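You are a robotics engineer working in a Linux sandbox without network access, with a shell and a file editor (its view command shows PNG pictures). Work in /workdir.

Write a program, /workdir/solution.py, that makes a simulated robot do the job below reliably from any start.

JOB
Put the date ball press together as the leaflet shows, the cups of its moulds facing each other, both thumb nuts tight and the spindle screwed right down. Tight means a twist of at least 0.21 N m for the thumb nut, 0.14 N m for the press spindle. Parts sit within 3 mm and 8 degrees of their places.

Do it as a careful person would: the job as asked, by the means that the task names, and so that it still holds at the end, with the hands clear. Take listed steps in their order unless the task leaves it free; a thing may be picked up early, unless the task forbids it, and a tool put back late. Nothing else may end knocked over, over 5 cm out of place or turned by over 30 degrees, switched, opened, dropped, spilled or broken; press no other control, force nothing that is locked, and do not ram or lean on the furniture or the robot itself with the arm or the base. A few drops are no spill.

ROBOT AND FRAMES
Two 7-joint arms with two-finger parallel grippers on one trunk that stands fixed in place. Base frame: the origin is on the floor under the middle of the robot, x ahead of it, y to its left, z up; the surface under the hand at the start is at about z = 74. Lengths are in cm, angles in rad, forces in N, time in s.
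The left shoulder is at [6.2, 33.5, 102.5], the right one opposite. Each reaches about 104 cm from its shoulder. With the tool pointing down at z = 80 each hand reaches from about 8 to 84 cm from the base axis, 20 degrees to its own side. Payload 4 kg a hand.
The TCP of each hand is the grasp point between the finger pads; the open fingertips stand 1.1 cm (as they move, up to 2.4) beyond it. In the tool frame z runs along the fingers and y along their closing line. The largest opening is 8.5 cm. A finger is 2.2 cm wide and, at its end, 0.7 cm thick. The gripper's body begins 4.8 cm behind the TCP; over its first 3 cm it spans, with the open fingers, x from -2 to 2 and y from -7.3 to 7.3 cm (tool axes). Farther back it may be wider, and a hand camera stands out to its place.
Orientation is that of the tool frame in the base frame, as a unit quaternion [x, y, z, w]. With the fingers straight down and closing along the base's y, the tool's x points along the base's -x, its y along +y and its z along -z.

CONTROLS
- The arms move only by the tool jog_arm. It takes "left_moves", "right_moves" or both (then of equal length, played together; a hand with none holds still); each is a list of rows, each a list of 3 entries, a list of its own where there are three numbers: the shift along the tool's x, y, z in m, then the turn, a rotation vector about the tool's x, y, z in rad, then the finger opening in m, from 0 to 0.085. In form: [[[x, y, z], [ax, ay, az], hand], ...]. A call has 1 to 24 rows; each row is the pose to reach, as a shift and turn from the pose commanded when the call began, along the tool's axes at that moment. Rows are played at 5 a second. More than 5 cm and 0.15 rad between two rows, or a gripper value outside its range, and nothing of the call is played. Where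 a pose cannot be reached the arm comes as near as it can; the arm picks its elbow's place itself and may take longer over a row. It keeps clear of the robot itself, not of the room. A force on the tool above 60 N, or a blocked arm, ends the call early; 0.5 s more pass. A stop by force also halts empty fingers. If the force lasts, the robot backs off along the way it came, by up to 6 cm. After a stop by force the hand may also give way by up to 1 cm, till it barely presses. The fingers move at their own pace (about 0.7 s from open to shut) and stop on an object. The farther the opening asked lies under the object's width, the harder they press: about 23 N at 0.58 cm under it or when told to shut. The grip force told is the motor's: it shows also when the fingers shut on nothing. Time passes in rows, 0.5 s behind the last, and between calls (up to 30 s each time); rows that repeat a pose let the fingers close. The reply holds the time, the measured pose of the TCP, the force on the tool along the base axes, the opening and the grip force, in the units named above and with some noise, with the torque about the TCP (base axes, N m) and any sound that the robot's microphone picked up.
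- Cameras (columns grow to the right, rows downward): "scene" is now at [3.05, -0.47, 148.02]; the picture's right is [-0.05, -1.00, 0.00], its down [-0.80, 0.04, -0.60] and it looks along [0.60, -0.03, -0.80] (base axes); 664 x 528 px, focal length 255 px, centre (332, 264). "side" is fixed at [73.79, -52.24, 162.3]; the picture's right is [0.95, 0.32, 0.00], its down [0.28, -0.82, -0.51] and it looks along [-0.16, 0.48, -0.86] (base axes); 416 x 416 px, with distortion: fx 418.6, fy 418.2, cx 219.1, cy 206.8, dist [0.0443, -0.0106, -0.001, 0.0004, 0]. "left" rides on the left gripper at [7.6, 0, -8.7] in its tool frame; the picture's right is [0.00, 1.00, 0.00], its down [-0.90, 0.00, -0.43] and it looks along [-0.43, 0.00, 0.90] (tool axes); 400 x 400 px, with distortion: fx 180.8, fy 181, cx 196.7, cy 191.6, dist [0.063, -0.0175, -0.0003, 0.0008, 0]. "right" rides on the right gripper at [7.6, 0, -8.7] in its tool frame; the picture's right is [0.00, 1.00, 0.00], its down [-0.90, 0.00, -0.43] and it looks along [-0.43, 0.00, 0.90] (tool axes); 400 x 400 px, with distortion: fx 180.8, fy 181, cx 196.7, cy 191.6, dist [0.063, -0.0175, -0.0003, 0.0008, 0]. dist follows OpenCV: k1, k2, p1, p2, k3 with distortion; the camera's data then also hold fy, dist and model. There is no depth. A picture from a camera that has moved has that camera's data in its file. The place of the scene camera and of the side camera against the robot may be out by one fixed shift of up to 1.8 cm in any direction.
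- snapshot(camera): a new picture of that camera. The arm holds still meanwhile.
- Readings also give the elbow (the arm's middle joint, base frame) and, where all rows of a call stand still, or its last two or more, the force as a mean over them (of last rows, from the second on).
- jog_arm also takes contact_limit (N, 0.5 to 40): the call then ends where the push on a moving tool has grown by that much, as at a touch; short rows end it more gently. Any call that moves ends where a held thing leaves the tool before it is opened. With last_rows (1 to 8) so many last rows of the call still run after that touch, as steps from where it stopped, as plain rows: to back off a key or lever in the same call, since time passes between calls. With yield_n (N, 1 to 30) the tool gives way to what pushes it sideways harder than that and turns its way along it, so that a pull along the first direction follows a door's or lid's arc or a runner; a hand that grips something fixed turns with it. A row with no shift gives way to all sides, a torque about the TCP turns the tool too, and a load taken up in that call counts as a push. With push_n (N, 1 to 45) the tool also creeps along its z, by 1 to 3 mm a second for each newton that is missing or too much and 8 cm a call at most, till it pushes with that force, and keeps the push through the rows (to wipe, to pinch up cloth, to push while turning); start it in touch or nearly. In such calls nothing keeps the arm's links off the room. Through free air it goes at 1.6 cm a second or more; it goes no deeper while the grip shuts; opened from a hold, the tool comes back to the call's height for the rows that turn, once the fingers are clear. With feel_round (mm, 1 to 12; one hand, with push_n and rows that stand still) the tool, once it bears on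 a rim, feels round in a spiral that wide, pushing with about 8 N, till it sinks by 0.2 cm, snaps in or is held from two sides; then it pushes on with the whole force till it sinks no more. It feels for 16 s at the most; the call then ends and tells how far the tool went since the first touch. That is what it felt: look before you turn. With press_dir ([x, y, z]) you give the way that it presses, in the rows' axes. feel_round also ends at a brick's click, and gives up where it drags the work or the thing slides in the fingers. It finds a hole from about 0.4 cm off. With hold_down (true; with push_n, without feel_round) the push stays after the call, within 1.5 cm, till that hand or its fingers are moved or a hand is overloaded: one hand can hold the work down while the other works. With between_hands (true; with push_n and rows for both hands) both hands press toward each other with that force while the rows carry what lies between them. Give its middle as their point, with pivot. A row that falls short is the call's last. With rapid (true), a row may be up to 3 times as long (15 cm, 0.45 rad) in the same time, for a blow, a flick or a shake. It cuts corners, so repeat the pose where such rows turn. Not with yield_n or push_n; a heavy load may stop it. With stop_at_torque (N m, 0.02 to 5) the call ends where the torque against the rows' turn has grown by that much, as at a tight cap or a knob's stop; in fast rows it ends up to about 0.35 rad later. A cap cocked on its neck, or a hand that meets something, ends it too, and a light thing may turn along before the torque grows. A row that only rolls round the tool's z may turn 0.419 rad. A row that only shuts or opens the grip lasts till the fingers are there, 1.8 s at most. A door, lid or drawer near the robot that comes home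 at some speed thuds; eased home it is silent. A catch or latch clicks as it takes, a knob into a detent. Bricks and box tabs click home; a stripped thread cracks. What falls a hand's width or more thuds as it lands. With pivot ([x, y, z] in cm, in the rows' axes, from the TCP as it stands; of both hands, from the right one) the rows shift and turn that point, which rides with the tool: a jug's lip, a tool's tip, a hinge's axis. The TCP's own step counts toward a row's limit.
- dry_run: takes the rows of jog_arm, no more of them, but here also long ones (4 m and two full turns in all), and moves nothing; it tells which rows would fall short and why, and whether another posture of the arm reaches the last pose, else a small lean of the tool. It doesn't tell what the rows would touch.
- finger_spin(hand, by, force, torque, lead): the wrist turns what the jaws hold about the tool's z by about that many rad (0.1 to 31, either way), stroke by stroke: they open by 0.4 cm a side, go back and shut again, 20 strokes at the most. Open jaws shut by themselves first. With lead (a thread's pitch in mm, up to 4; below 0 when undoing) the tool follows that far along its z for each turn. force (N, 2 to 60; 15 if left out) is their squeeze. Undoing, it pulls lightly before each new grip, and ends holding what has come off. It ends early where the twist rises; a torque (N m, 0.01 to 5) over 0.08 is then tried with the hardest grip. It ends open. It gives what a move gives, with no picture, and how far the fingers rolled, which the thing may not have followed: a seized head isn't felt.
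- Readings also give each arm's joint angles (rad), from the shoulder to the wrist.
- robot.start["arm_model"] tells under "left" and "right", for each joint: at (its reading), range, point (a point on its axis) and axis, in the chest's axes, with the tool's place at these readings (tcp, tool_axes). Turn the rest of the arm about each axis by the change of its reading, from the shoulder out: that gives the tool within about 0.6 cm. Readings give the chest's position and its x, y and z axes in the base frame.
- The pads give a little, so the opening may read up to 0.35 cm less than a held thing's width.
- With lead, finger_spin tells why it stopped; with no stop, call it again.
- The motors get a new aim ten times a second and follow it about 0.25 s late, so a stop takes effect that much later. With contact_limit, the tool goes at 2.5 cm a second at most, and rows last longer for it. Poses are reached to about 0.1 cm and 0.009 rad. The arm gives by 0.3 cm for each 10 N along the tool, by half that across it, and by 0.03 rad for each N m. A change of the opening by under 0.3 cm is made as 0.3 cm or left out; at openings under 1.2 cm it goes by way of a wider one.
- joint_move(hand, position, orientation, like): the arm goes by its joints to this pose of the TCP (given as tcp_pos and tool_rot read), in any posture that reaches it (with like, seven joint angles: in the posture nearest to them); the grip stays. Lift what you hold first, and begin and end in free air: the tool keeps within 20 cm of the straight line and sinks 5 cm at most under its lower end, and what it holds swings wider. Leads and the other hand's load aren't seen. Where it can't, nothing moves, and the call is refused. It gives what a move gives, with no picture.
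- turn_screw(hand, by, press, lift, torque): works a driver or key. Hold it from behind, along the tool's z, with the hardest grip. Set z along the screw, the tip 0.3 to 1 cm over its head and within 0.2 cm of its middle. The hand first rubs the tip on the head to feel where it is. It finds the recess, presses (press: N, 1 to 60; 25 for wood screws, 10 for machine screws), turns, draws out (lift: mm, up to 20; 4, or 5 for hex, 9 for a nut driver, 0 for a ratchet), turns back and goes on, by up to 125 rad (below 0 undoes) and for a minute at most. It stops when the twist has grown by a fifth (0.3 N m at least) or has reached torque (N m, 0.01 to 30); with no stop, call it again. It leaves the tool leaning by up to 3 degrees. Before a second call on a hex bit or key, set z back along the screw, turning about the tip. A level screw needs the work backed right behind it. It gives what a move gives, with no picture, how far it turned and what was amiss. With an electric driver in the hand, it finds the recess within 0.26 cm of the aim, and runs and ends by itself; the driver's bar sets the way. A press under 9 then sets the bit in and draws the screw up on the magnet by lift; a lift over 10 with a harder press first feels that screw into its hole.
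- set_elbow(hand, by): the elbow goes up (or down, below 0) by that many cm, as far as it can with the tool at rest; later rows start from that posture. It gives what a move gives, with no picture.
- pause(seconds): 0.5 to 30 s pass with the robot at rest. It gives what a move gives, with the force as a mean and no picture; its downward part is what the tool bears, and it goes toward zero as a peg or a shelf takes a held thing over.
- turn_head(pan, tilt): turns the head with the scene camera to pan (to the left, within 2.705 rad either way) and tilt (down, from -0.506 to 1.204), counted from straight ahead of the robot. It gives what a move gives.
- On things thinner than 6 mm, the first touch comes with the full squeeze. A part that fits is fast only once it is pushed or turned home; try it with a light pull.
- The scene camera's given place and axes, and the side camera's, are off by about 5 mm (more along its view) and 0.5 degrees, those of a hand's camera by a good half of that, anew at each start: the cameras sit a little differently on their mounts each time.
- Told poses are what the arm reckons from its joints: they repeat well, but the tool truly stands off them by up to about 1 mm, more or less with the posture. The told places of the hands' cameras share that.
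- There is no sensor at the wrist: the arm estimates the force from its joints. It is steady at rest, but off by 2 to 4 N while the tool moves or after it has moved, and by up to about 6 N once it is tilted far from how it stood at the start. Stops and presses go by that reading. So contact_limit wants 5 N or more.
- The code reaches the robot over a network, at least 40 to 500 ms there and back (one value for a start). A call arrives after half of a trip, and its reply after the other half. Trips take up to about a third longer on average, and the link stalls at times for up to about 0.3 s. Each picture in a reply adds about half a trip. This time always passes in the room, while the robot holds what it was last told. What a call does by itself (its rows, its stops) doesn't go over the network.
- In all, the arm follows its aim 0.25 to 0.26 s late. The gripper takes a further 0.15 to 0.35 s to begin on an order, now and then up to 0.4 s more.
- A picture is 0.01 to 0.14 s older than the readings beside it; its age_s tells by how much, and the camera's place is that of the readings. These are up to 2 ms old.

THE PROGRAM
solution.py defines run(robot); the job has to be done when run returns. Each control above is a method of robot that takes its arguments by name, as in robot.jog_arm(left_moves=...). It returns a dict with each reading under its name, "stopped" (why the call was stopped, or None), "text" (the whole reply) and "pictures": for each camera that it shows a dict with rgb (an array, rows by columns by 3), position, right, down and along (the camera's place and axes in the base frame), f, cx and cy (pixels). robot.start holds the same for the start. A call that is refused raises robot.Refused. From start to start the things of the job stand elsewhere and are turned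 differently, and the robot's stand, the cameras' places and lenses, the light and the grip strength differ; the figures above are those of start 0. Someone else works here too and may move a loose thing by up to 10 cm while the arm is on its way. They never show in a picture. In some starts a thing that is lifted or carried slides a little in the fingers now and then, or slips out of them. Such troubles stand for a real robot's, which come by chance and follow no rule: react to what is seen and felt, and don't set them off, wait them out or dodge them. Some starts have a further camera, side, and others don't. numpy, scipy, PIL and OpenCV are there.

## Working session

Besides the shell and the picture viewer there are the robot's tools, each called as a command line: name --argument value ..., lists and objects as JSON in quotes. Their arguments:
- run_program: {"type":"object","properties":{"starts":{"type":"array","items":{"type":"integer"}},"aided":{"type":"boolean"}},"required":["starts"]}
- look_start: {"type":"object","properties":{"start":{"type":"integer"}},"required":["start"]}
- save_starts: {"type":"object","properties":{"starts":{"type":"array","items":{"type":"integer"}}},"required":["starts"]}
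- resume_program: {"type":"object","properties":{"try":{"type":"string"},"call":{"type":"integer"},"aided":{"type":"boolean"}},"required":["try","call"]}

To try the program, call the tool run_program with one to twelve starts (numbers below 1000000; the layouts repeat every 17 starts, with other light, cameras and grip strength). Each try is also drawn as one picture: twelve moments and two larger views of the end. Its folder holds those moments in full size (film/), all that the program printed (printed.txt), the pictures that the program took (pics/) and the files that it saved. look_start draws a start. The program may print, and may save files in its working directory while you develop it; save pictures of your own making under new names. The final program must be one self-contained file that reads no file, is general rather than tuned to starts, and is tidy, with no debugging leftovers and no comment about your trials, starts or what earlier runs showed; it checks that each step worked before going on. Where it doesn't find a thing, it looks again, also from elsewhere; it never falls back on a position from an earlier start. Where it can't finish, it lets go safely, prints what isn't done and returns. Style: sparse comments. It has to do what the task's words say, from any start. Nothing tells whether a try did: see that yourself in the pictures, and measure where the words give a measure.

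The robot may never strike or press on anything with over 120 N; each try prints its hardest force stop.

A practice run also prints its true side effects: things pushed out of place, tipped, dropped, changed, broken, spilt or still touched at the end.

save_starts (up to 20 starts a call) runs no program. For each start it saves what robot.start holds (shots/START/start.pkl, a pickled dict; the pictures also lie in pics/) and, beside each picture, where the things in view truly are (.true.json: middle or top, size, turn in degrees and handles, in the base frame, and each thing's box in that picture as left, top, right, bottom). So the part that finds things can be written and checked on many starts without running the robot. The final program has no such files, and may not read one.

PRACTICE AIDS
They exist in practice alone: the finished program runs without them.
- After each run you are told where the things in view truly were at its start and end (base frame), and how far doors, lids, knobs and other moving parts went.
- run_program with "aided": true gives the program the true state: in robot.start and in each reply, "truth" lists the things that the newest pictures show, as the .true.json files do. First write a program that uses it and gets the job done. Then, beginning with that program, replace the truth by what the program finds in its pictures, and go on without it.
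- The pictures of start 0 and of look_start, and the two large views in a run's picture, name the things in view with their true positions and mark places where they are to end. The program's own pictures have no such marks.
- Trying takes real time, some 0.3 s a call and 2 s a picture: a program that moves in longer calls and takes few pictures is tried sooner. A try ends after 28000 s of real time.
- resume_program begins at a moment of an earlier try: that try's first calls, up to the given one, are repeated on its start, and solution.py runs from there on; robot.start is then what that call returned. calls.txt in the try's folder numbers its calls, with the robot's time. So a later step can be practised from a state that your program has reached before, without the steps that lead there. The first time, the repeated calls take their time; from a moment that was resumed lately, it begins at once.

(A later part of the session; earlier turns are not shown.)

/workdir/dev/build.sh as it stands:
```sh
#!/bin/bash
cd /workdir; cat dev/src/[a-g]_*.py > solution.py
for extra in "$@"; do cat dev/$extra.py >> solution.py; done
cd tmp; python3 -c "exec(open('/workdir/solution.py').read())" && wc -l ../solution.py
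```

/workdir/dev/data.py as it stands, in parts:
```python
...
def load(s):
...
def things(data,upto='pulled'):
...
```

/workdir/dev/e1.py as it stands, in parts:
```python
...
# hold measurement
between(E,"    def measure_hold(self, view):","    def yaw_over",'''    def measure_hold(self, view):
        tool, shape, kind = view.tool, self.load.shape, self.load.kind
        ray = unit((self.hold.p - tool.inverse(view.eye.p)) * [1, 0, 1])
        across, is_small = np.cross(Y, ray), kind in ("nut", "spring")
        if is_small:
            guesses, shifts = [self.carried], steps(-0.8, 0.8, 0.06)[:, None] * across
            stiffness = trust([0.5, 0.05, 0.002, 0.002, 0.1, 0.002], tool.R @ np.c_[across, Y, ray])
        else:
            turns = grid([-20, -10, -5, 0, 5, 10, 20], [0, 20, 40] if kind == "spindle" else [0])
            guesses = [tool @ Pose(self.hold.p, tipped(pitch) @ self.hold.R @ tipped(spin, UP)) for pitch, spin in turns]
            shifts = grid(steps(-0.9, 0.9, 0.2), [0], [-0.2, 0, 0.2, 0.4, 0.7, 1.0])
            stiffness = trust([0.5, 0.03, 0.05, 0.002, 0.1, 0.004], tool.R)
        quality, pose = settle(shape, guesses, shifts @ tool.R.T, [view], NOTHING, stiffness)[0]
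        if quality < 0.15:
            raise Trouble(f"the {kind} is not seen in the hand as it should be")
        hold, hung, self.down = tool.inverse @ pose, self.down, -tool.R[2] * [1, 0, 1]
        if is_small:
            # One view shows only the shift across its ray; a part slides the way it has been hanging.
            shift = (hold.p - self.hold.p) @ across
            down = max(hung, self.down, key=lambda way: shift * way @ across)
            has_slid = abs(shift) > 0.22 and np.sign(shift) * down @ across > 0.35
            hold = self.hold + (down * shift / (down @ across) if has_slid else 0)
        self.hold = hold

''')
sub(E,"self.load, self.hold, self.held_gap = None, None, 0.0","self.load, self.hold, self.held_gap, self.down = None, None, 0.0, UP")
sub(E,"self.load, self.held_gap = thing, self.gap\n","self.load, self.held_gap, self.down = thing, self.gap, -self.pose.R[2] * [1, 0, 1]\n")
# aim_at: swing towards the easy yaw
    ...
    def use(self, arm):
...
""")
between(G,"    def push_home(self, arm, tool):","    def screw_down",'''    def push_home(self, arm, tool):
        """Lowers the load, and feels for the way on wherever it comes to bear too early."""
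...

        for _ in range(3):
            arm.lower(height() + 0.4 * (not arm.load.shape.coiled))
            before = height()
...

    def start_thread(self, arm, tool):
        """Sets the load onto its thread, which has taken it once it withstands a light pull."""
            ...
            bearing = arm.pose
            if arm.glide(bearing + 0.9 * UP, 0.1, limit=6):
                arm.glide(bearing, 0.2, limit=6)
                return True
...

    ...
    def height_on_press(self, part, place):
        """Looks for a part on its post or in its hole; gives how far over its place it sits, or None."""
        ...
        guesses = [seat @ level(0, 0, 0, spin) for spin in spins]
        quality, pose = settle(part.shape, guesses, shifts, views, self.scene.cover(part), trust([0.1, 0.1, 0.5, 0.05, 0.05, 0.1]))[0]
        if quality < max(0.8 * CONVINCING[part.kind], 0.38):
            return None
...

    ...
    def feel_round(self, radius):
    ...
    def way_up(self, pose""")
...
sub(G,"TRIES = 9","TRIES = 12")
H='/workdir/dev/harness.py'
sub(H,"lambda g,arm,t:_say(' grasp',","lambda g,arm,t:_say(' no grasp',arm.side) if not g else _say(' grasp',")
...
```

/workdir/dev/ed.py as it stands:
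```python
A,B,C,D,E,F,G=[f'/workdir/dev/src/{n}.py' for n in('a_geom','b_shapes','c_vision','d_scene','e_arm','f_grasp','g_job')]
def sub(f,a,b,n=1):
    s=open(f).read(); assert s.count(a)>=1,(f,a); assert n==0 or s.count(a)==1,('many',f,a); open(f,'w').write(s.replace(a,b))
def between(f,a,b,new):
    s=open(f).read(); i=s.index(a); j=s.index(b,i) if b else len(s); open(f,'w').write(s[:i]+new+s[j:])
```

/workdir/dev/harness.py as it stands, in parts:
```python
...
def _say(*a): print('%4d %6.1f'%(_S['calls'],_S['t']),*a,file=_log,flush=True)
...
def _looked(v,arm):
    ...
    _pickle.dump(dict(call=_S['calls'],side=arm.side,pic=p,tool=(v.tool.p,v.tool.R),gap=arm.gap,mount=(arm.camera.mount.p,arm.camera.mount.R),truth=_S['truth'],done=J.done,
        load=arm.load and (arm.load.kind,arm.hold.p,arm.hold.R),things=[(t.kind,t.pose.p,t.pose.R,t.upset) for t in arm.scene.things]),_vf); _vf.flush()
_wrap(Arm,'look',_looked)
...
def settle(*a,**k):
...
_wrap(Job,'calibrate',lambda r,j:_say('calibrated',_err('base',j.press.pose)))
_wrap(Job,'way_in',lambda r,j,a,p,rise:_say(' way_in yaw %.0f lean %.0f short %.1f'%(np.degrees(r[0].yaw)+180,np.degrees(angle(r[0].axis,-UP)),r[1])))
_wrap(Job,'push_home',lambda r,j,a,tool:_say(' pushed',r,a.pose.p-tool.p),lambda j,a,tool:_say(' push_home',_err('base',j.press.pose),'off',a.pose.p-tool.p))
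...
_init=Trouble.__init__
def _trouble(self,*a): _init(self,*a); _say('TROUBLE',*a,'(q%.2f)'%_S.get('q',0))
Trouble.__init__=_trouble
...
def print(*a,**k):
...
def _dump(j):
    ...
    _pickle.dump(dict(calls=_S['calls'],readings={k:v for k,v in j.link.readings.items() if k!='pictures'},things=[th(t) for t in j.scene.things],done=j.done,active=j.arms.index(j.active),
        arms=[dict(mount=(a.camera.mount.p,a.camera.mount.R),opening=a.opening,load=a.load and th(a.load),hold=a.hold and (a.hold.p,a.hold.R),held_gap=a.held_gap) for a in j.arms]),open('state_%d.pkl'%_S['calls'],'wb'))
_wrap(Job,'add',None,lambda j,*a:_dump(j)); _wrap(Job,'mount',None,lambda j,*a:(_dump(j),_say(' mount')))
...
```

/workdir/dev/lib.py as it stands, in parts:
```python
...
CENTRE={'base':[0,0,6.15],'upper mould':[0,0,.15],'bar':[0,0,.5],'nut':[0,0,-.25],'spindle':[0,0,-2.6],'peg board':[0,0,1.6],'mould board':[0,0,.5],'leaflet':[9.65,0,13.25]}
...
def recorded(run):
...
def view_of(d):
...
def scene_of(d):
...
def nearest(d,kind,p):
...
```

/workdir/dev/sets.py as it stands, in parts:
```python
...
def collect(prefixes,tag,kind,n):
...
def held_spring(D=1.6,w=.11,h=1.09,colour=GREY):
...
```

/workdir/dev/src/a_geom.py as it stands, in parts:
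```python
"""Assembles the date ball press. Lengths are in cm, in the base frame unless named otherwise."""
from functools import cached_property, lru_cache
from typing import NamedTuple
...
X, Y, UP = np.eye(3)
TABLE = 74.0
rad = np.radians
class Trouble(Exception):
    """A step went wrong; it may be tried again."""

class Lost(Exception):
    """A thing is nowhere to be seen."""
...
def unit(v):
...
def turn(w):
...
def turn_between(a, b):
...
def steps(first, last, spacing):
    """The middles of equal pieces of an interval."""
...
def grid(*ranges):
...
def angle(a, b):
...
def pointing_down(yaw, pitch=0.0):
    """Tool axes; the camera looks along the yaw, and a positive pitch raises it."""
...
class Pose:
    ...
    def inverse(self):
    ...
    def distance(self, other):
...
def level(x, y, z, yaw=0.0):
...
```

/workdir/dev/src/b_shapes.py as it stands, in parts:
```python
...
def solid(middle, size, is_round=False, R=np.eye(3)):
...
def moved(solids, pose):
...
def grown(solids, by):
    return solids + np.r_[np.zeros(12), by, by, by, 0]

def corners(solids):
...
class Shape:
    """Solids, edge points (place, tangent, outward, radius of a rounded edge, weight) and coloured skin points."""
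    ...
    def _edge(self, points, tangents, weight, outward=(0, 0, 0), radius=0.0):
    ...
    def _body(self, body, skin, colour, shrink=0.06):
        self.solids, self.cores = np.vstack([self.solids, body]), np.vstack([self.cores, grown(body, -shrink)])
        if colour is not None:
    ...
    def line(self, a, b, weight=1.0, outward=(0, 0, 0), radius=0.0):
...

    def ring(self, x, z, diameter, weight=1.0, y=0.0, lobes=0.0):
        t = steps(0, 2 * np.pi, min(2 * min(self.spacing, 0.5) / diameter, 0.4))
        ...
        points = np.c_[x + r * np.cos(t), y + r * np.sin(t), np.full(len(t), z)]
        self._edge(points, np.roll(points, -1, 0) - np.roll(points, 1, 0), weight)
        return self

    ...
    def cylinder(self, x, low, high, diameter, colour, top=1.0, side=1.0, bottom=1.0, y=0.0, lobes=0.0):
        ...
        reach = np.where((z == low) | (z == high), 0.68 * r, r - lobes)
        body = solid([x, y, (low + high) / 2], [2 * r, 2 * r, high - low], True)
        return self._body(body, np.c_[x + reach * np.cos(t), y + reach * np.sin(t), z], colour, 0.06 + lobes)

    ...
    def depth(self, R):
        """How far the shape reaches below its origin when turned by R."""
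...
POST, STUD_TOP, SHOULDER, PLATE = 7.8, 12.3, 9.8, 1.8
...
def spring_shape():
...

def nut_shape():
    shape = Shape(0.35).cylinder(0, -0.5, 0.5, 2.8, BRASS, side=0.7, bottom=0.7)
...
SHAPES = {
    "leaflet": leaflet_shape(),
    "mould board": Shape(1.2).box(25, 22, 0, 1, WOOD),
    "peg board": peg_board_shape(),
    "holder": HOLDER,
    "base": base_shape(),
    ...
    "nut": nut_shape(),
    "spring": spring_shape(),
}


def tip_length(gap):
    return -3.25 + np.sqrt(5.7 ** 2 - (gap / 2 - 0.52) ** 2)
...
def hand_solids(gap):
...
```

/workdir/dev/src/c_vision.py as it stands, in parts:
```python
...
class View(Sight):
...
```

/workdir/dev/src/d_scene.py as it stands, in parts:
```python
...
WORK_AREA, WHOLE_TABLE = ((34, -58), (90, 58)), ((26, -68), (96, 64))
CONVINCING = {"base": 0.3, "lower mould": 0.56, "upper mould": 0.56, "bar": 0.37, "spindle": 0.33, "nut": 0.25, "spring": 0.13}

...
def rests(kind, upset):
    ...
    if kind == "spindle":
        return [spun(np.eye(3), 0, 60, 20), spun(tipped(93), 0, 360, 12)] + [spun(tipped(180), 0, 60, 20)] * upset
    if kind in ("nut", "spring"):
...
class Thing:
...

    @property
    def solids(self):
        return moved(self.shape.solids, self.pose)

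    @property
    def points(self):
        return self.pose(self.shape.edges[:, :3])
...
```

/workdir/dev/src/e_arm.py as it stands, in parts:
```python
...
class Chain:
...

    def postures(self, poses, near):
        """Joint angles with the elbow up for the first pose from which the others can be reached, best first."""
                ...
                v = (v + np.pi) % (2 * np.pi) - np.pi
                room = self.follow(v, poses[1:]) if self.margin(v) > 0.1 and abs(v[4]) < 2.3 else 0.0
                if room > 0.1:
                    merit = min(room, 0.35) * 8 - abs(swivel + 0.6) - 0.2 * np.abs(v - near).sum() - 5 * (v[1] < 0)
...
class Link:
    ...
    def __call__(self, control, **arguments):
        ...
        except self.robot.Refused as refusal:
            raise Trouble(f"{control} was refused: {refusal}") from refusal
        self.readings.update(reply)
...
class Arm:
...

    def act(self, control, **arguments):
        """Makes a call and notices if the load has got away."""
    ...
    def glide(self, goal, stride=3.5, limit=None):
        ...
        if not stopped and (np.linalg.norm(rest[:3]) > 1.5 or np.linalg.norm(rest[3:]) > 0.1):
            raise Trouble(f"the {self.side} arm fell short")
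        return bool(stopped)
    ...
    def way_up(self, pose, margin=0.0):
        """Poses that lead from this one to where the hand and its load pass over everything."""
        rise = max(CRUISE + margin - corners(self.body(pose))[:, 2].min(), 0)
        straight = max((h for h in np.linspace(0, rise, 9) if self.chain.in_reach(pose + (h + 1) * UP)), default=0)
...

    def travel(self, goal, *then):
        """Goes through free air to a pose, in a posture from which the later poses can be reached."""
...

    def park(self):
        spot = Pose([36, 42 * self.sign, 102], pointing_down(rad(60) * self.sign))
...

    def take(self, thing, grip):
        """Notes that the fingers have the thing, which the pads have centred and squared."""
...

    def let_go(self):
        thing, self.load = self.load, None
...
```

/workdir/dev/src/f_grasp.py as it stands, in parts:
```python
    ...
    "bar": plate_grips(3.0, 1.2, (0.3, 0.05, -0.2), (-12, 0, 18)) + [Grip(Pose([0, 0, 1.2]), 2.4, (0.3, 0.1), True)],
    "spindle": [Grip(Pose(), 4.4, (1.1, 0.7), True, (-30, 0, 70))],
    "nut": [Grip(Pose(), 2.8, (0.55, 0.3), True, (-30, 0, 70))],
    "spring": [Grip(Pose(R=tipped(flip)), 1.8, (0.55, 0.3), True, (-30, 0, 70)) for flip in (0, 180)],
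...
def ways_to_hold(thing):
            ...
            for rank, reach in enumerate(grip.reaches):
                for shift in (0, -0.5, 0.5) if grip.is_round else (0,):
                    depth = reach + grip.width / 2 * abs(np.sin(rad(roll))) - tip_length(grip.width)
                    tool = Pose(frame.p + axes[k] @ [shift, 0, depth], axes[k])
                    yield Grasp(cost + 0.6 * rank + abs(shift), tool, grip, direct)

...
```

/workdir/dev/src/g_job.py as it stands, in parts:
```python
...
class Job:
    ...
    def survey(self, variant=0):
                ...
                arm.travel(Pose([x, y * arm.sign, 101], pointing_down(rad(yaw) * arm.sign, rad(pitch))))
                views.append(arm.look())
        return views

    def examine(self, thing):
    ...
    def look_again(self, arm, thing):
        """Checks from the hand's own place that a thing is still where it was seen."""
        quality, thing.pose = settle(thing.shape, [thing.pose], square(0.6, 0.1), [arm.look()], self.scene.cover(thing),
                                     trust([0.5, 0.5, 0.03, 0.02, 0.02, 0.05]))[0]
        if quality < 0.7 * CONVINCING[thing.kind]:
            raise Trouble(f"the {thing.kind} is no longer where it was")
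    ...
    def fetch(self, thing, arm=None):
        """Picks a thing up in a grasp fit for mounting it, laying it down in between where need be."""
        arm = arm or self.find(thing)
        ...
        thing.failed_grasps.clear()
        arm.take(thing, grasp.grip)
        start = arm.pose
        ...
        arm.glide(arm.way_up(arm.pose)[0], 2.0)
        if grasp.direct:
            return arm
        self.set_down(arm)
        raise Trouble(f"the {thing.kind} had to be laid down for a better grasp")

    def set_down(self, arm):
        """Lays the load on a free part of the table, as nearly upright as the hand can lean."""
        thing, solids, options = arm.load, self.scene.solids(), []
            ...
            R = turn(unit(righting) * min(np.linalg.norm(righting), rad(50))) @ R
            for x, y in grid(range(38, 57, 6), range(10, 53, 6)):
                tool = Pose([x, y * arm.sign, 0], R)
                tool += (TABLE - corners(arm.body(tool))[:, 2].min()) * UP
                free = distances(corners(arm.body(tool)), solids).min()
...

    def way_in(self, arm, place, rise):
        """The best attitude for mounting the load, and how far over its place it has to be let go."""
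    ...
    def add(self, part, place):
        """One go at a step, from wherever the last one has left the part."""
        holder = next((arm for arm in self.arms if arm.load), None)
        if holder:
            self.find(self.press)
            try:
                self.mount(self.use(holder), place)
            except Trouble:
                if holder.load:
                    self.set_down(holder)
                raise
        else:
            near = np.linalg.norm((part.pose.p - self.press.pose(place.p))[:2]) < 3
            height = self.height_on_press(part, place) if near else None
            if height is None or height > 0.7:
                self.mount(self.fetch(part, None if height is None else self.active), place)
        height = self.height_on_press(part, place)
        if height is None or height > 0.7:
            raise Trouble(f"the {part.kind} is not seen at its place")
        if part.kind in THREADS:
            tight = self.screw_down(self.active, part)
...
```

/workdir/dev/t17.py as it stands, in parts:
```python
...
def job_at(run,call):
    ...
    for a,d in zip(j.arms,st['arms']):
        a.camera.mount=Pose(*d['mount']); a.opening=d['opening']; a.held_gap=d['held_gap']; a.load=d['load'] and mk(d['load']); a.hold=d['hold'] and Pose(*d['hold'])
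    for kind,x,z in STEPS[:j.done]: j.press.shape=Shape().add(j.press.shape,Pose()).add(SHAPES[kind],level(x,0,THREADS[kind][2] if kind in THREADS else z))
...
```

```bash
cd /workdir/dev; cat > t20.py <<'E'
from sets import *
O=held_spring(); C=SHAPES['spring']
def test(ds,x):
    d=ds[-1]; V=[view_of(k) for k in ds]; sc=scene_of(dict(d,done=max(d['done'],1))); P=sc.all('base')[0]
    sc.things=[P]; seat=P.pose@level(x,0,5.2); cover=sc.cover()
    o=nearest(d,'spring',seat.p); e=np.linalg.norm(seat.p-o['centre']) if o else 9
    sh=np.vstack([grid([0],[0],np.arange(-.4,9,.1))]); sh2=np.vstack([sh,square(2,.2)])
    st=trust([0.1, 0.1, 0.5, 0.05, 0.05, 0.1]); out='%s %d true %.1f'%(d['run'][-2:],d['call'],min(e,9))
    for s in C,O:
        for shifts in (sh,sh2):
            q,F=settle(s,[seat],shifts,V,cover,st)[0]; out+=' | %.2f (%.1f %+.1f)'%(q,np.linalg.norm((F.p-seat.p)[:2]),F.p[2]-seat.p[2])
    print(out)
for ds in collect(('023','024'),'height','spring',2): test(ds,POST if ds[-1]['done']==1 else -POST)
print('neg')
for ds in collect(('024',),'height','lower mould',2)[:7]:
    for x in POST,-POST: test(ds,x)
E
time python3 t20.py
```

```text
34 179 true 0.1 | 0.66 (0.0 +0.1) | 0.69 (0.1 +0.1) | 0.54 (0.1 +0.0) | 0.55 (0.1 +0.1)
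34 217 true 2.1 | 0.20 (0.0 -0.2) | 0.21 (0.1 -0.2) | 0.26 (0.1 +0.3) | 0.35 (1.6 -0.1)
37 190 true 0.2 | 0.71 (0.0 -0.1) | 0.79 (0.2 +0.0) | 0.65 (0.1 -0.3) | 0.58 (0.1 -0.0)
37 233 true 1.5 | 0.22 (0.0 -0.4) | 0.22 (0.2 -0.3) | 0.30 (0.1 -0.1) | 0.57 (1.5 +0.0)
34 172 true 0.1 | 0.52 (0.0 -0.1) | 0.52 (0.0 -0.1) | 0.53 (0.1 -0.0) | 0.53 (0.1 -0.0)
34 209 true 0.0 | 0.52 (0.0 +0.0) | 0.53 (0.0 +0.0) | 0.51 (0.0 -0.1) | 0.51 (0.0 -0.1)
35 162 true 0.1 | 0.40 (0.0 -0.0) | 0.42 (0.1 +0.1) | 0.51 (0.0 -0.0) | 0.49 (0.1 +0.0)
35 201 true 0.1 | 0.57 (0.0 -0.1) | 0.57 (0.1 +0.0) | 0.58 (0.1 -0.0) | 0.56 (0.1 -0.0)
36 166 true 0.0 | 0.55 (0.0 +0.1) | 0.56 (0.1 +0.1) | 0.54 (0.0 -0.0) | 0.53 (0.1 +0.0)
36 198 true 0.1 | 0.65 (0.0 +0.1) | 0.67 (0.1 +0.0) | 0.58 (0.0 +0.1) | 0.58 (0.0 +0.1)
37 170 true 0.1 | 0.59 (0.0 +0.0) | 0.60 (0.1 +0.0) | 0.64 (0.1 +0.0) | 0.64 (0.1 +0.0)
37 211 true 0.2 | 0.57 (0.0 +0.1) | 0.65 (0.1 +0.2) | 0.56 (0.2 -0.2) | 0.58 (0.2 -0.1)
38 165 true 0.1 | 0.64 (0.0 +0.0) | 0.65 (0.1 +0.0) | 0.53 (0.1 -0.1) | 0.52 (0.1 +0.0)
38 201 true 0.1 | 0.64 (0.0 -0.2) | 0.64 (0.1 +0.1) | 0.57 (0.1 -0.0) | 0.57 (0.2 +0.1)
39 166 true 0.2 | 0.62 (0.0 +0.1) | 0.63 (0.1 +0.0) | 0.57 (0.1 -0.1) | 0.57 (0.1 -0.1)
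39 202 true 0.2 | 0.48 (0.0 -0.1) | 0.48 (0.1 +0.0) | 0.57 (0.1 -0.3) | 0.55 (0.3 +0.1)
40 180 true 0.3 | 0.35 (0.0 +0.2) | 0.35 (0.1 +0.2) | 0.52 (0.1 -0.1) | 0.52 (0.1 +0.0)
40 184 true 0.3 | 0.37 (0.0 +0.0) | 0.37 (0.0 +0.0) | 0.51 (0.0 -0.1) | 0.50 (0.1 +0.0)
40 235 true 0.2 | 0.56 (0.0 +0.1) | 0.59 (0.1 +0.0) | 0.53 (0.1 -0.0) | 0.53 (0.1 -0.0)
40 274 true 0.2 | 0.24 (0.0 +0.1) | 0.25 (0.1 +0.1) | 0.49 (0.0 +0.0) | 0.49 (0.0 +0.0)
40 278 true 0.2 | 0.27 (0.0 +0.0) | 0.27 (0.1 +0.1) | 0.54 (0.0 -0.1) | 0.54 (0.0 -0.1)
40 373 true 0.1 | 0.51 (0.0 +0.4) | 0.51 (0.2 +0.4) | 0.50 (0.0 -0.0) | 0.50 (0.0 -0.0)
41 162 true 0.1 | 0.42 (0.0 +0.3) | 0.42 (0.2 +0.0) | 0.54 (0.0 +0.1) | 0.54 (0.0 +0.1)
41 197 true 0.1 | 0.42 (0.0 +0.1) | 0.42 (0.0 +0.1) | 0.57 (0.0 -0.1) | 0.57 (0.0 -0.1)
44 187 true 0.1 | 0.60 (0.0 -0.0) | 0.60 (0.0 -0.0) | 0.57 (0.0 -0.1) | 0.57 (0.0 -0.1)
44 242 true 0.1 | 0.64 (0.0 -0.1) | 0.64 (0.1 +0.0) | 0.56 (0.0 -0.1) | 0.56 (0.0 -0.1)
47 164 true 0.2 | 0.73 (0.0 -0.2) | 0.75 (0.2 +0.0) | 0.65 (0.1 -0.1) | 0.66 (0.1 -0.0)
47 200 true 0.0 | 0.66 (0.0 +0.1) | 0.66 (0.1 +0.0) | 0.60 (0.0 -0.1) | 0.60 (0.0 -0.1)
48 177 true 0.2 | 0.54 (0.0 +0.2) | 0.57 (0.2 +0.0) | 0.62 (0.1 -0.1) | 0.61 (0.1 -0.0)
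48 208 true 0.2 | 0.50 (0.0 +0.2) | 0.51 (0.1 +0.2) | 0.55 (0.1 -0.0) | 0.55 (0.1 -0.0)
50 169 true 0.3 | 0.52 (0.0 -0.1) | 0.74 (0.3 +0.3) | 0.61 (0.3 -0.2) | 0.62 (0.4 +0.0)
50 217 true 0.1 | 0.76 (0.0 -0.1) | 0.80 (0.1 +0.1) | 0.66 (0.1 -0.1) | 0.66 (0.2 +0.0)
neg
34 135 true 9.0 | 0.17 (0.0 -0.4) | 0.17 (0.2 -0.4) | 0.28 (0.1 +0.1) | 0.30 (0.2 -0.0)
34 135 true 9.0 | 0.13 (0.0 -0.5) | 0.14 (0.3 -0.4) | 0.29 (0.1 +0.0) | 0.29 (0.1 +0.0)
35 127 true 9.0 | 0.11 (0.0 -0.5) | 0.14 (0.5 -0.4) | 0.31 (0.0 -0.0) | 0.31 (0.1 -0.1)
35 127 true 9.0 | 0.13 (0.0 -0.5) | 0.14 (0.1 -0.4) | 0.33 (0.1 -0.1) | 0.33 (0.1 -0.1)
36 132 true 9.0 | 0.11 (0.0 -0.5) | 0.12 (0.6 -0.0) | 0.35 (0.1 -0.2) | 0.35 (0.1 -0.2)
36 132 true 9.0 | 0.11 (0.0 -0.4) | 0.09 (0.3 +0.0) | 0.33 (0.0 -0.1) | 0.33 (0.0 -0.1)
37 133 true 9.0 | 0.14 (0.0 -0.4) | 0.14 (0.2 -0.3) | 0.29 (0.0 -0.1) | 0.29 (0.0 -0.1)
37 133 true 9.0 | 0.14 (0.0 -0.5) | 0.16 (0.3 -0.4) | 0.31 (0.1 -0.1) | 0.32 (0.1 -0.1)
38 131 true 9.0 | 0.15 (0.0 -0.5) | 0.16 (0.5 +0.0) | 0.32 (0.0 -0.0) | 0.32 (0.0 -0.1)
38 131 true 9.0 | 0.22 (0.0 -0.5) | 0.25 (0.2 -0.4) | 0.28 (0.0 -0.3) | 0.28 (0.0 -0.3)
39 131 true 9.0 | 0.25 (0.0 -0.5) | 0.28 (0.3 -0.4) | 0.18 (0.0 -0.4) | 0.22 (2.3 -0.3)
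39 131 true 9.0 | 0.21 (0.0 -0.5) | 0.21 (0.3 -0.1) | 0.33 (0.1 -0.0) | 0.33 (0.1 -0.0)
40 133 true 9.0 | 0.10 (0.0 -0.5) | 0.13 (0.4 -0.4) | 0.32 (0.0 -0.0) | 0.32 (0.1 -0.0)
40 133 true 9.0 | 0.13 (0.0 -0.5) | 0.16 (0.3 -0.4) | 0.26 (0.1 -0.4) | 0.26 (0.1 -0.4)
real	0m8.068s
user	0m8.082s
sys	0m0.164s
```

```bash
cd /workdir/dev; python3 - <<'E'
import json,glob
from collections import Counter
mx={}
for f in glob.glob('/workdir/shots/*/pics/*scene.true.json')+glob.glob('/workdir/shots/*/pics/*.true.json'):
    d=json.load(open(f)); d=d if isinstance(d,list) else d.get('things',d)
    for o in d:
        if isinstance(o,dict) and 'tilt' in o: mx.setdefault(o['name'],set()).add(o['tilt'])
for k,v in mx.items(): print(k,sorted(v))
print(len(glob.glob('/workdir/shots/*')))
E
grep -h "joint_move [lr]" ../runs/024_start37/log.txt ../runs/024_start44/log.txt | head -30 | awk '{printf "%s %s %s %s %s %s| ",$1,$4,$5,$6,$7,$8}'; echo
cat > t21.py <<'E'
from t17 import *
def dev(a,q1,q2):
    P=[a.chain.forward(q1+(q2-q1)*s)[0] for s in np.linspace(0,1,21)]; p=np.array([x.p for x in P]); d=unit(p[-1]-p[0]); r=p-p[0]
    t=np.clip(r@d,0,np.linalg.norm(r[-1])); return np.linalg.norm(r-t[:,None]*d,axis=1).max(), min(p[0,2],p[-1,2])-p[:,2].min()
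j=job_at('024_start37',406); a=j.active; place=level(0,0,15.9); rise=3.1*UP
tool,short=j.way_in(a,place,rise); goal=tool+rise+tool.R[:,1]*4+1.5*UP
top,*down=a.way_up(goal,4.0)[::-1]+[goal]; print(a.joints,top.p,top.axis)
for q in a.chain.postures([top,*down,tool],a.joints): print(q,dev(a,a.joints,q))
E
python3 t21.py
```

```text
press base [0]
lower mould [0, 4, 5, 8, 9, 13]
upper mould [0]
bridge bar [0, 7, 15, 19, 20]
coil spring [0, 90]
thumb nut [0, 16, 18, 51, 54, 90]
press spindle [0, 95]
mould board [0]
peg board [0]
leaflet [0]
17
56 left [ 36. 42. 102.]| 75 right [ 36. -42. 102.]| 112 left [50.92 8. 99.69] | 385 right [59.72 -1.41 98.37] | 80 left [ 61.02 37.56 101.| 115 left [37.16 34.8 98.83] | 128 left [45.92 10.81 99.69] | 155 right [ 42.4 -24.44 99.56]| 290 left [61.59 22.52 99.37] | 322 left [44.16 52.61 99.17] | 335 left [45.82 10.76 99.69] | 359 right [ 60.63 -34.12 99.54]| 372 right [ 36. -42. 102.]| 418 right [58.41 7.6 98.37] | 
[ 0.48  0.56 -0.27  1.44  0.65  1.55  0.01] [ 50.35  -4.02 103.05] [ 0.47  0.82 -0.34]
[-0.34  0.46 -0.6   2.27  1.08 -0.74 -0.3 ] (np.float64(14.30186185741698), np.float64(8.712088055277121))
[-0.65  0.68 -1.1   2.26  0.82 -0.45  0.08] (np.float64(14.90570263520166), np.float64(13.088734418312555))
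```

```bash
cd /workdir/dev; cat > e2.py <<'E'
from ed import *
# shapes
sub(B,'''        body = solid([x, y, (low + high) / 2], [2 * r, 2 * r, high - low], True)
        return self._body(body, np.c_[x + reach * np.cos(t), y + reach * np.sin(t), z], colour, 0.06 + lobes)''',
'''        body = solid([x, y, (low + high) / 2], [diameter, diameter, high - low], True)
        return self._body(body, np.c_[x + reach * np.cos(t), y + reach * np.sin(t), z], colour, [0.06 + 2 * lobes] * 2 + [0.06 + lobes])''')
sub(B,'''    return solids + np.r_[np.zeros(12), by, by, by, 0]''','''    return solids + np.r_[np.zeros(12), by * np.ones(3), 0]''')
sub(B,"grown(body, -shrink)","grown(body, np.negative(shrink))")
sub(B,'''    def ring(self, x, z, diameter, weight=1.0, y=0.0, lobes=0.0):''','''    def ring(self, x, z, diameter, weight=1.0, y=0.0, lobes=0.0, wire=0.0):''')
sub(B,'''        self._edge(points, np.roll(points, -1, 0) - np.roll(points, 1, 0), weight)
''','''        for radius in {wire, -wire}:
            self._edge(points, np.roll(points, -1, 0) - np.roll(points, 1, 0), weight, radius=radius)
''')
sub(B,'''def nut_shape():''','''def spring_outline():
    shape = Shape(0.2).cylinder(0, -1.0, 1.0, 1.45, GREY, top=0, side=0, bottom=0)
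    return shape.line(-1.09 * UP, 1.09 * UP, 0.35, radius=0.91).ring(0, -1.09, 1.6, wire=0.11).ring(0, 1.09, 1.6, wire=0.11)


def nut_shape():''')
sub(B,'''    "spring": spring_shape(),
}
''','''    "spring": spring_shape(),
}
# A spring is found by its coils, but checked by its outline.
OUTLINES = {**SHAPES, "spring": spring_outline()}
''')
sub(D,"spun(tipped(93), 0, 360, 12)","spun(tipped(SPINDLE_AT_REST), 0, 360, 12)")
sub(D,"CONVINCING = {","SPINDLE_AT_REST = 95\nCONVINCING = {")
sub(D,'''    @property
    def points(self):''','''    @property
    def outline(self):
        return self.shape if self.kind == "base" else OUTLINES[self.kind]

    @property
    def points(self):''')
# hold
between(E,"    def measure_hold(self, view):","    def yaw_over",'''    def measure_hold(self, view):
        tool, kind, taken = view.tool, self.load.kind, self.taken
        ray = unit((taken.p - tool.inverse(view.eye.p)) * [1, 0, 1])
        across = np.cross(Y, ray)
        if kind in PLATES:
            turns = [tipped(pitch) @ taken.R for pitch in range(-10, 11, 4)]
            shifts = grid(steps(-0.3, 0.3, 0.15), [0], np.arange(-0.2, 1.3, 0.2))
            stiffness = trust([0.2, 0.03, 0.05, 0.002, 0.1, 0.004], tool.R)
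        else:
            turns = spun(np.eye(3), 0, 60 if kind == "spindle" else 1, 10)
            turns, shifts = [taken.R @ R for R in turns], steps(-0.8, 0.8, 0.06)[:, None] * across
            stiffness = trust([0.5, 0.05, 0.002, 0.002, 0.002, 0.002], tool.R @ np.c_[across, Y, ray])
        guesses = [tool @ Pose(taken.p, R) for R in turns]
        quality, pose = settle(self.load.outline, guesses, shifts @ tool.R.T, [view], NOTHING, stiffness)[0]
        self.sightings = self.sightings[-2:] + [(quality, tool.inverse @ pose)]
        if kind in PLATES:
            self.hold = max(enumerate(self.sightings), key=lambda s: s[1][0] + 0.15 * s[0])[1][1]
        else:
            # One view shows only the shift across its ray; a part slides the way it has been hanging.
            shift = np.median([(hold.p - taken.p) @ across for _, hold in self.sightings])
            down = max(self.hung, -tool.R[2] * [1, 0, 1], key=lambda way: shift * way @ across)
            has_slid = abs(shift) > 0.22 and np.sign(shift) * down @ across > 0.35
            self.hold = taken + (down * shift / (down @ across) if has_slid else 0)
        if abs(self.gap - self.held_gap) > 0.35 or max(quality for quality, _ in self.sightings) < 0.15:
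            self.can_mount = False

''')
sub(E,"self.load, self.hold, self.held_gap, self.down = None, None, 0.0, UP","""self.load, self.can_mount, self.held_gap = None, False, 0.0
        self.taken, self.hold, self.hung, self.sightings = Pose(), Pose(), UP, []""")
between(E,"    def take(self, thing, grip):","    def let_go",'''    def take(self, thing, grasp):
        """Notes that the fingers have the thing, which the pads have centred and squared."""
        grip = grasp.grip
        frame = self.pose.inverse @ thing.pose @ grip.frame
        normal = Y - frame.axis * frame.axis[1] if grip.is_round else frame.R[:, 1] * np.sign(frame.R[1, 1])
        frame = Pose(frame.p * [1, 0, 1], turn_between(normal, Y) @ frame.R)
        self.load, self.can_mount, self.held_gap = thing, grasp.direct, self.gap
        self.taken = self.hold = frame if thing.kind == "spring" else frame @ grip.frame.inverse
        self.hung, self.sightings = -self.pose.R[2] * [1, 0, 1], []
        self.scene.things.remove(thing)

''')
sub(G,"arm.take(thing, grasp.grip)","arm.take(thing, grasp)")
# travel
sub(A,'''class Lost(Exception):''','''class OutOfReach(Trouble):
    """An arm could not make a move."""


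class Lost(Exception):''')
sub(E,'''raise Trouble(f"{control} was refused: {refusal}")''','''raise OutOfReach(f"{control} was refused: {refusal}")''')
sub(E,'''raise Trouble(f"the {self.side} arm fell short")''','''raise OutOfReach(f"the {self.side} arm fell short")''')
sub(A,"from functools import","from contextlib import suppress\nfrom functools import")
sub(E,"def postures(self, poses, near):","def postures(self, poses, near, least):")
sub(E,"if self.margin(v) > 0.1 and abs(v[4]) < 2.3 else 0.0\n                if room > 0.1:","if self.margin(v) > least and abs(v[4]) < 2.3 else 0.0\n                if room > least:")
between(E,"    def travel(self, goal, *then):","    def park",'''    def swing(self, q, splits=2):
        """Goes by the joints to a posture; a way that would sag too much is made in two, with a raised middle."""
        goal = self.chain.forward(q)[0]
        try:
            stopped = self.act("joint_move", hand=self.side, position=goal.p.tolist(), like=q.tolist(),
                               orientation=Rotation.from_matrix(goal.R).as_quat().tolist())["stopped"]
        except OutOfReach:
            half = self.chain.forward((self.joints + q) / 2)[0]
            middle = self.chain.solve(half + max(CRUISE + 6 - self.lowest(half), 0) * UP, (self.joints + q) / 2)
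            if middle is None or not splits:
                raise
            self.swing(middle, splits - 1)
            return self.swing(q, splits - 1)
        if stopped:
            raise Trouble(f"the {self.side} arm was stopped: {stopped}")

    def travel(self, goal, *then):
        """Goes through free air to a pose, in a posture from which the later poses can be reached."""
        over = self.way_up(self.pose) + self.way_up(goal)[::-1] + [goal]
        for route in ([goal], over) if self.is_clear(goal) else (over,):
            if self.joints[1] > 0 and self.chain.follow(self.joints, route + list(then)) > 0.15:
                with suppress(OutOfReach):
                    return self.follow(route)
                break
        top, *down = self.way_up(goal, 4.0)[::-1] + [goal]
        postures = self.chain.postures([top, *down, *then], self.joints, 0.07)
        with suppress(OutOfReach):
            self.follow(self.way_up(self.pose, 4.0))
        for q in postures[:3] if self.lowest(self.pose) > CRUISE - 3 else ():
            with suppress(OutOfReach):
                self.swing(q)
                return self.follow(down)
        raise OutOfReach(f"the {self.side} arm finds no way there")

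    def can_go(self, goal, *then):
        return bool(self.chain.postures(self.way_up(goal, 4.0)[::-1] + [goal, *then], self.joints, 0.15))

''')
sub(E,"corners(self.body(pose))[:, 2].min(), 0)","self.lowest(pose), 0)")
sub(E,"    def act(self, control","""    def lowest(self, pose):
        return corners(self.body(pose))[:, 2].min()

    def act(self, control""")
sub(G,"(TABLE - corners(arm.body(tool))[:, 2].min()) * UP","(TABLE - arm.lowest(tool)) * UP")
# grips
sub(F,'''[Grip(Pose(), 4.4, (1.1, 0.7), True, (-30, 0, 70))]''','''[Grip(Pose(), 4.55, (1.1, 0.7), True, (-30, 0, 70)), Grip(Pose(-4.2 * UP), 1.0, (0.8,), True)]''')
sub(F,"[Grip(Pose(), 2.8, (0.55, 0.3)","[Grip(Pose(), 2.7, (0.55, 0.3)")
sub(F,"for shift in (0, -0.5, 0.5) if","for shift in (0, -0.5, 0.5, -0.85, 0.85) if")
sub(F,"cost + 0.6 * rank + abs(shift)","cost + 0.6 * rank + 2 * shift ** 2")
# job
sub(G,'''settle(thing.shape, [thing.pose], square(0.6, 0.1), [arm.look()]''','''settle(thing.outline, [thing.pose], square(0.6, 0.1), [arm.look()]''')
sub(G,"if quality < 0.7 * CONVINCING[thing.kind]:","if quality < max(0.7 * CONVINCING[thing.kind], 0.3):")
sub(G,"settle(part.shape, guesses, shifts, views, self.scene.cover(part)","settle(part.outline, guesses, shifts, views, self.scene.cover(part)")
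sub(G,"if quality < max(0.8 * CONVINCING[part.kind], 0.38):","if quality < 0.42:")
sub(G,'''        if grasp.direct:
            return arm
        self.set_down(arm)
        raise Trouble(f"the {thing.kind} had to be laid down for a better grasp")
''','''        arm.look()
        return arm
''')
sub(G,'"""Picks a thing up in a grasp fit for mounting it, laying it down in between where need be."""','"""Picks a thing up, if possible in a grasp fit for mounting it; gives the arm that has it."""')
between(G,'''        """Lays the load on a free part''',"            for x, y in grid(range(38",'''        """Lays the load on a free part of the table, as nearly at rest as the hand can lean."""
        thing, solids, options = arm.load, self.scene.solids(), []
        at_rest = rad(SPINDLE_AT_REST) * (thing.kind == "spindle")
        for yaw in range(0, 360, 30):
            R = pointing_down(rad(yaw))
            axis = R @ arm.hold.axis
            about = np.cross(axis, UP) if abs(axis[2]) < 0.99 else R[:, 1]
            R = turn(unit(about) * np.clip(angle(axis, UP) - at_rest, -rad(50), rad(50))) @ R
''')
between(G,"    def way_in(self","    def push_home",'''    def way_in(self, arm, place):
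        """The best poses for mounting the load: two to look from, one over its place, and where it is let go."""
        options, hand, is_plate = [], hand_solids(round(arm.gap + 1.2, 1)), arm.load.kind in PLATES
        rise = (STUD_TOP + arm.load.shape.depth(np.eye(3)) + 0.8 - place.p[2]) * UP
        for yaw in range(0, 360, 180 if is_plate else 20):
            tool = self.seating(arm, pointing_down(self.press.pose.yaw + rad(yaw)), place)
            for short in (0, 0.4, 0.8, 1.2) if arm.load.kind == "spring" else (0,):
                room = min(self.scene.room(moved(hand, tool + short * UP)))
                if room > 0.25:
                    options.append((short - min(room, 1.5) / 2 + angle(tool.R[:, 1], arm.pose.R[:, 1]) / 3, tool, short))
                    break
        for _, tool, short in sorted(options, key=lambda option: option[0]):
            aside = tool.R[:, 1] * (9 if is_plate else 4)
            poses = [tool + shift for shift in (rise + aside + 1.5 * UP, rise - aside + 1.5 * UP, rise, short * UP)]
            if arm.can_go(*poses):
                return poses, rise, short * UP
        arm.can_mount = False
        raise Trouble(f"the {arm.load.kind} cannot be brought to its place in this grasp")

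    def mount(self, arm, place):
        kind, press, views = arm.load.kind, self.press, []
        poses, rise, short = self.way_in(arm, place)
        for k in range(3):
            arm.travel(*poses[k:])
            views.append(arm.look())
        if not arm.can_mount:
            raise Trouble(f"the {kind} has shifted in the fingers")
        quality, pose = self.scene.fit(press, press.pose, views)
        if quality < CONVINCING["base"]:
            raise Trouble("the press is no longer where it was")
        press.pose = pose
        tool = self.seating(arm, arm.pose.R, place)
        arm.adjust(tool + rise)
        is_on = self.start_thread(arm, tool) if kind in THREADS else self.push_home(arm, tool + short)
        if not is_on and not arm.glide(arm.pose + (tool.p + rise - arm.pose.p)[2] * UP, 0.3, limit=10):
            raise Trouble(f"the {kind} did not go on")
        self.withdraw(arm, arm.gap + 1.2, 3)

''')
between(G,"        for _ in range(3):\n            arm.lower(height()","    def start_thread",'''        is_spring = arm.load.kind == "spring"
        for _ in range(3):
            bears = arm.lower(height() + (0 if is_spring else 0.7))
            before = height()
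            if before > 0.5:
                arm.feel_round(3)
            if not 0.5 < height() < before - 0.2:
                break
        return (bears or is_spring) and height() < 0.5 and np.linalg.norm((arm.pose.p - tool.p)[:2]) < 0.7

''')
sub(G,'''            if arm.glide(bearing + 0.9 * UP, 0.1, limit=6):
''','''            if arm.glide(bearing + 0.9 * UP, 0.1, limit=6) and arm.pose.distance(bearing) < 0.25:
''')
between(G,"        holder = next((arm","        height = self.height_on_press(part, place)\n        if height is None or height > 0.7:\n            raise",'''        holder = next((arm for arm in self.arms if arm.load), None)
        if holder and holder.can_mount:
            self.find(self.press)
            try:
                self.mount(self.use(holder), place)
            finally:
                holder.can_mount = False
        else:
            if holder:
                self.set_down(self.use(holder))
            near = np.linalg.norm((part.pose.p - self.press.pose(place.p))[:2]) < 3
            height = self.height_on_press(part, place) if near else None
            if height is None or height > 0.7:
                holder = self.fetch(part, None if height is None else self.active)
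                if not holder.can_mount:
                    raise Trouble(f"the {part.kind} has to be laid down for a better grasp")
                self.mount(holder, place)
''')
H='/workdir/dev/harness.py'
sub(H,"lambda r,j,a,p,rise:_say(' way_in yaw %.0f lean %.0f short %.1f'%(np.degrees(r[0].yaw)+180,np.degrees(angle(r[0].axis,-UP)),r[1]))","lambda r,j,a,p:_say(' way_in yaw %.0f lean %.0f short %.1f'%(np.degrees(r[0][0].yaw)+180,np.degrees(angle(r[0][0].axis,-UP)),r[2][2]))")
sub(H,"held_gap=a.held_gap)","held_gap=a.held_gap,taken=(a.taken.p,a.taken.R),hung=a.hung,can=a.can_mount)")
sub(H,"a.held_gap=d['held_gap'];","a.held_gap=d['held_gap']; a.hung=d.get('hung',UP); a.can_mount=d.get('can',True); a.taken=Pose(*d.get('taken',d['hold'] or ()));")
sub(H,"load=arm.load and (arm.load.kind,arm.hold.p,arm.hold.R),","load=arm.load and (arm.load.kind,arm.hold.p,arm.hold.R),taken=(arm.taken.p,arm.taken.R),hung=arm.hung,")
sub(H,"def _trouble(self,*a): _init(self,*a); _say('TROUBLE',","def _trouble(self,*a): _init(self,*a); _say('TROUBLE' if type(self) is Trouble else 'TROUBLE reach:',")
E
python3 e2.py && ./build.sh harness
cat > t22.py <<'E'
from t17 import *
import re,os
# replay in-hand sequences
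E={}
for run in sorted(r for r in os.listdir('../runs') if r[:3] in sys.argv[1].split(',')):
    R=recorded(run); L=open('../runs/%s/log.txt'%run).read()
    tk=[(int(m.group(1)),np.array(m.group(2).split(),float),float(m.group(3))) for m in re.finditer(r'(\d+) +\S+ +took gap \S+ force \S+ \[([^\]]*)\] pitch (\S+)',L)]
    j=job_at(run,min(int(f[6:-4]) for f in os.listdir('../runs/'+run) if f.startswith('state_'))); a=j.arms[0]
    for i,(c,p,pitch) in enumerate(tk):
        ds=[d for d in R if d['load'] and d['call']>c and(i+1==len(tk) or d['call']<tk[i+1][0])][:4]
        if len(ds)<4: continue
        k=ds[0]['load'][0]
        if k in PLATES: pitch*=np.sign(-Pose(*ds[0]['tool']).R[2,0]*0+1) if k!='bar' else np.sign(ds[0]['load'][2][0,2]+1e-3)
        elif pitch<31 and ds[0]['load'][2][0,2]<-.05 and k!='spindle': pitch=-pitch
        a.load=Thing(k); a.taken=a.hold=Pose(p,pointing_down(0,rad(pitch)).T); a.hung=-ds[0]['tool'][1][2]*[1,0,1]; a.sightings=[]; a.held_gap=a.gap; out=''
        for d in ds:
            v=view_of(d); a.measure_hold(v); o=nearest(d,k,v.tool.p); e=(v.tool@a.hold)(CENTRE.get(k,[0,0,0]))-o['centre']
            out+=' q%.2f'%a.sightings[-1][0]
        t=np.degrees((v.tool@a.hold).tilt); dt=t-min(o['tilt'],180-o['tilt'])
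        E.setdefault(k,[]).append(np.r_[e,dt])
        if np.abs(e).max()>.25 or abs(dt)>3 or a.hold.distance(a.taken)>.3: print(run[-6:],c,k,'p%.0f'%pitch,out,'moved',a.hold.p-a.taken.p,'err',e,'dt %.0f'%dt)
for k,v in E.items(): print(k,len(v),np.mean(v,0),np.std(v,0))
E
time python3 t22.py 024
```

```text
1758 ../solution.py
tart35 105 lower mould p6  q0.90 q0.95 q0.95 q0.93 moved [-0.03  0.04  0.31] err [ 0.09  0.13 -0.02] dt 1
tart35 213 upper mould p0  q0.90 q0.88 q0.90 q0.90 moved [-0.09  0.06  1.09] err [ 0.19  0.11 -0.05] dt 0
tart37 147 spring p0  q0.57 q0.55 q0.57 q0.54 moved [0. 0. 0.] err [-0.05 -0.25  0.04] dt 0
tart37 222 upper mould p0  q0.88 q0.94 q0.94 q0.95 moved [ 0.   -0.05  0.38] err [-0.02  0.01 -0.05] dt 0
tart37 349 nut p35  q0.56 q0.72 q0.77 q0.83 moved [0. 0. 0.] err [-0.02 -0.01 -0.08] dt -4
tart39 105 lower mould p6  q0.92 q0.94 q0.96 q0.93 moved [-0.16 -0.07  0.83] err [-0.03 -0.07 -0.05] dt 0
tart39 216 upper mould p0  q0.90 q0.87 q0.86 q0.89 moved [-0.02 -0.05  0.48] err [ 0.   -0.09 -0.06] dt 0
tart39 528 spindle p50  q0.49 q0.52 q0.47 q0.50 moved [0. 0. 0.] err [0.03 0.07 0.11] dt -5
tart39 741 spindle p55  q0.51 q0.31 q0.30 q0.33 moved [0.08 0.   0.28] err [-0.34 -0.01 -0.07] dt -2
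tart40 201 spring p15  q0.44 q0.30 q0.44 q0.64 moved [0. 0. 0.] err [0.17 0.31 0.04] dt 0
tart40 248 spring p70  q0.47 q0.42 q0.45 q0.49 moved [0. 0. 0.] err [-0.02  0.04 -0.29] dt -1
tart40 292 spring p15  q0.58 q0.59 q0.42 q0.50 moved [-0.31  0.    1.16] err [ 0.37 -0.08 -1.17] dt 0
tart41 243 bar p-0  q0.70 q0.69 q0.56 q0.30 moved [0.19 0.07 1.17] err [0.1  0.05 0.03] dt 0
tart41 440 nut p-10  q0.64 q0.62 q0.64 q0.67 moved [0. 0. 0.] err [ 0.01 -0.05 -0.07] dt -5
tart41 500 spindle p70  q0.42 q0.38 q0.42 q0.43 moved [0. 0. 0.] err [-0.18  0.12  0.45] dt -0
tart44 161 spring p70  q0.59 q0.65 q0.60 q0.62 moved [0. 0. 0.] err [ 0.01  0.02 -0.38] dt 0
tart44 200 spring p0  q0.52 q0.45 q0.54 q0.45 moved [0. 0. 0.] err [ 0.34 -0.07 -0.05] dt 0
tart47 248 bar p0  q0.77 q0.81 q0.82 q0.80 moved [ 0.04 -0.05 -0.15] err [0.02 0.1  0.18] dt -4
tart47 397 spindle p55  q0.42 q0.27 q0.20 q0.30 moved [0. 0. 0.] err [ 0.05 -0.04  0.43] dt 3
tart48 154 spring p70  q0.52 q0.60 q0.58 q0.59 moved [0. 0. 0.] err [ 0.02  0.01 -0.32] dt -1
tart48 256 bar p0  q0.72 q0.65 q0.65 q0.60 moved [ 0.06  0.05 -0.17] err [-0.04  0.12  0.26] dt 2
tart48 492 spindle p50  q0.69 q0.76 q0.67 q0.76 moved [0. 0. 0.] err [-0.16  0.07 -0.27] dt -0
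tart50 510 spindle p50  q0.77 q0.58 q0.46 q0.49 moved [0. 0. 0.] err [ 0.16 -0.08 -0.08] dt -3
lower mould 12 [ 0.03  0.02  0.03 -0.17] [0.08 0.06 0.04 0.54]
spring 27 [ 0.07 -0.01 -0.11 -0.07] [0.13 0.1  0.24 0.74]
upper mould 12 [ 0.01  0.03 -0.01  0.1 ] [0.08 0.07 0.05 0.45]
bar 13 [ 0.04  0.04  0.14 -1.08] [0.1  0.08 0.08 1.33]
nut 25 [ 0.02 -0.01 -0.07 -0.73] [0.1  0.06 0.06 1.45]
spindle 19 [-0.06  0.01  0.01 -0.77] [0.11 0.08 0.18 1.64]
real	0m29.171s
user	0m29.119s
sys	0m0.244s
```

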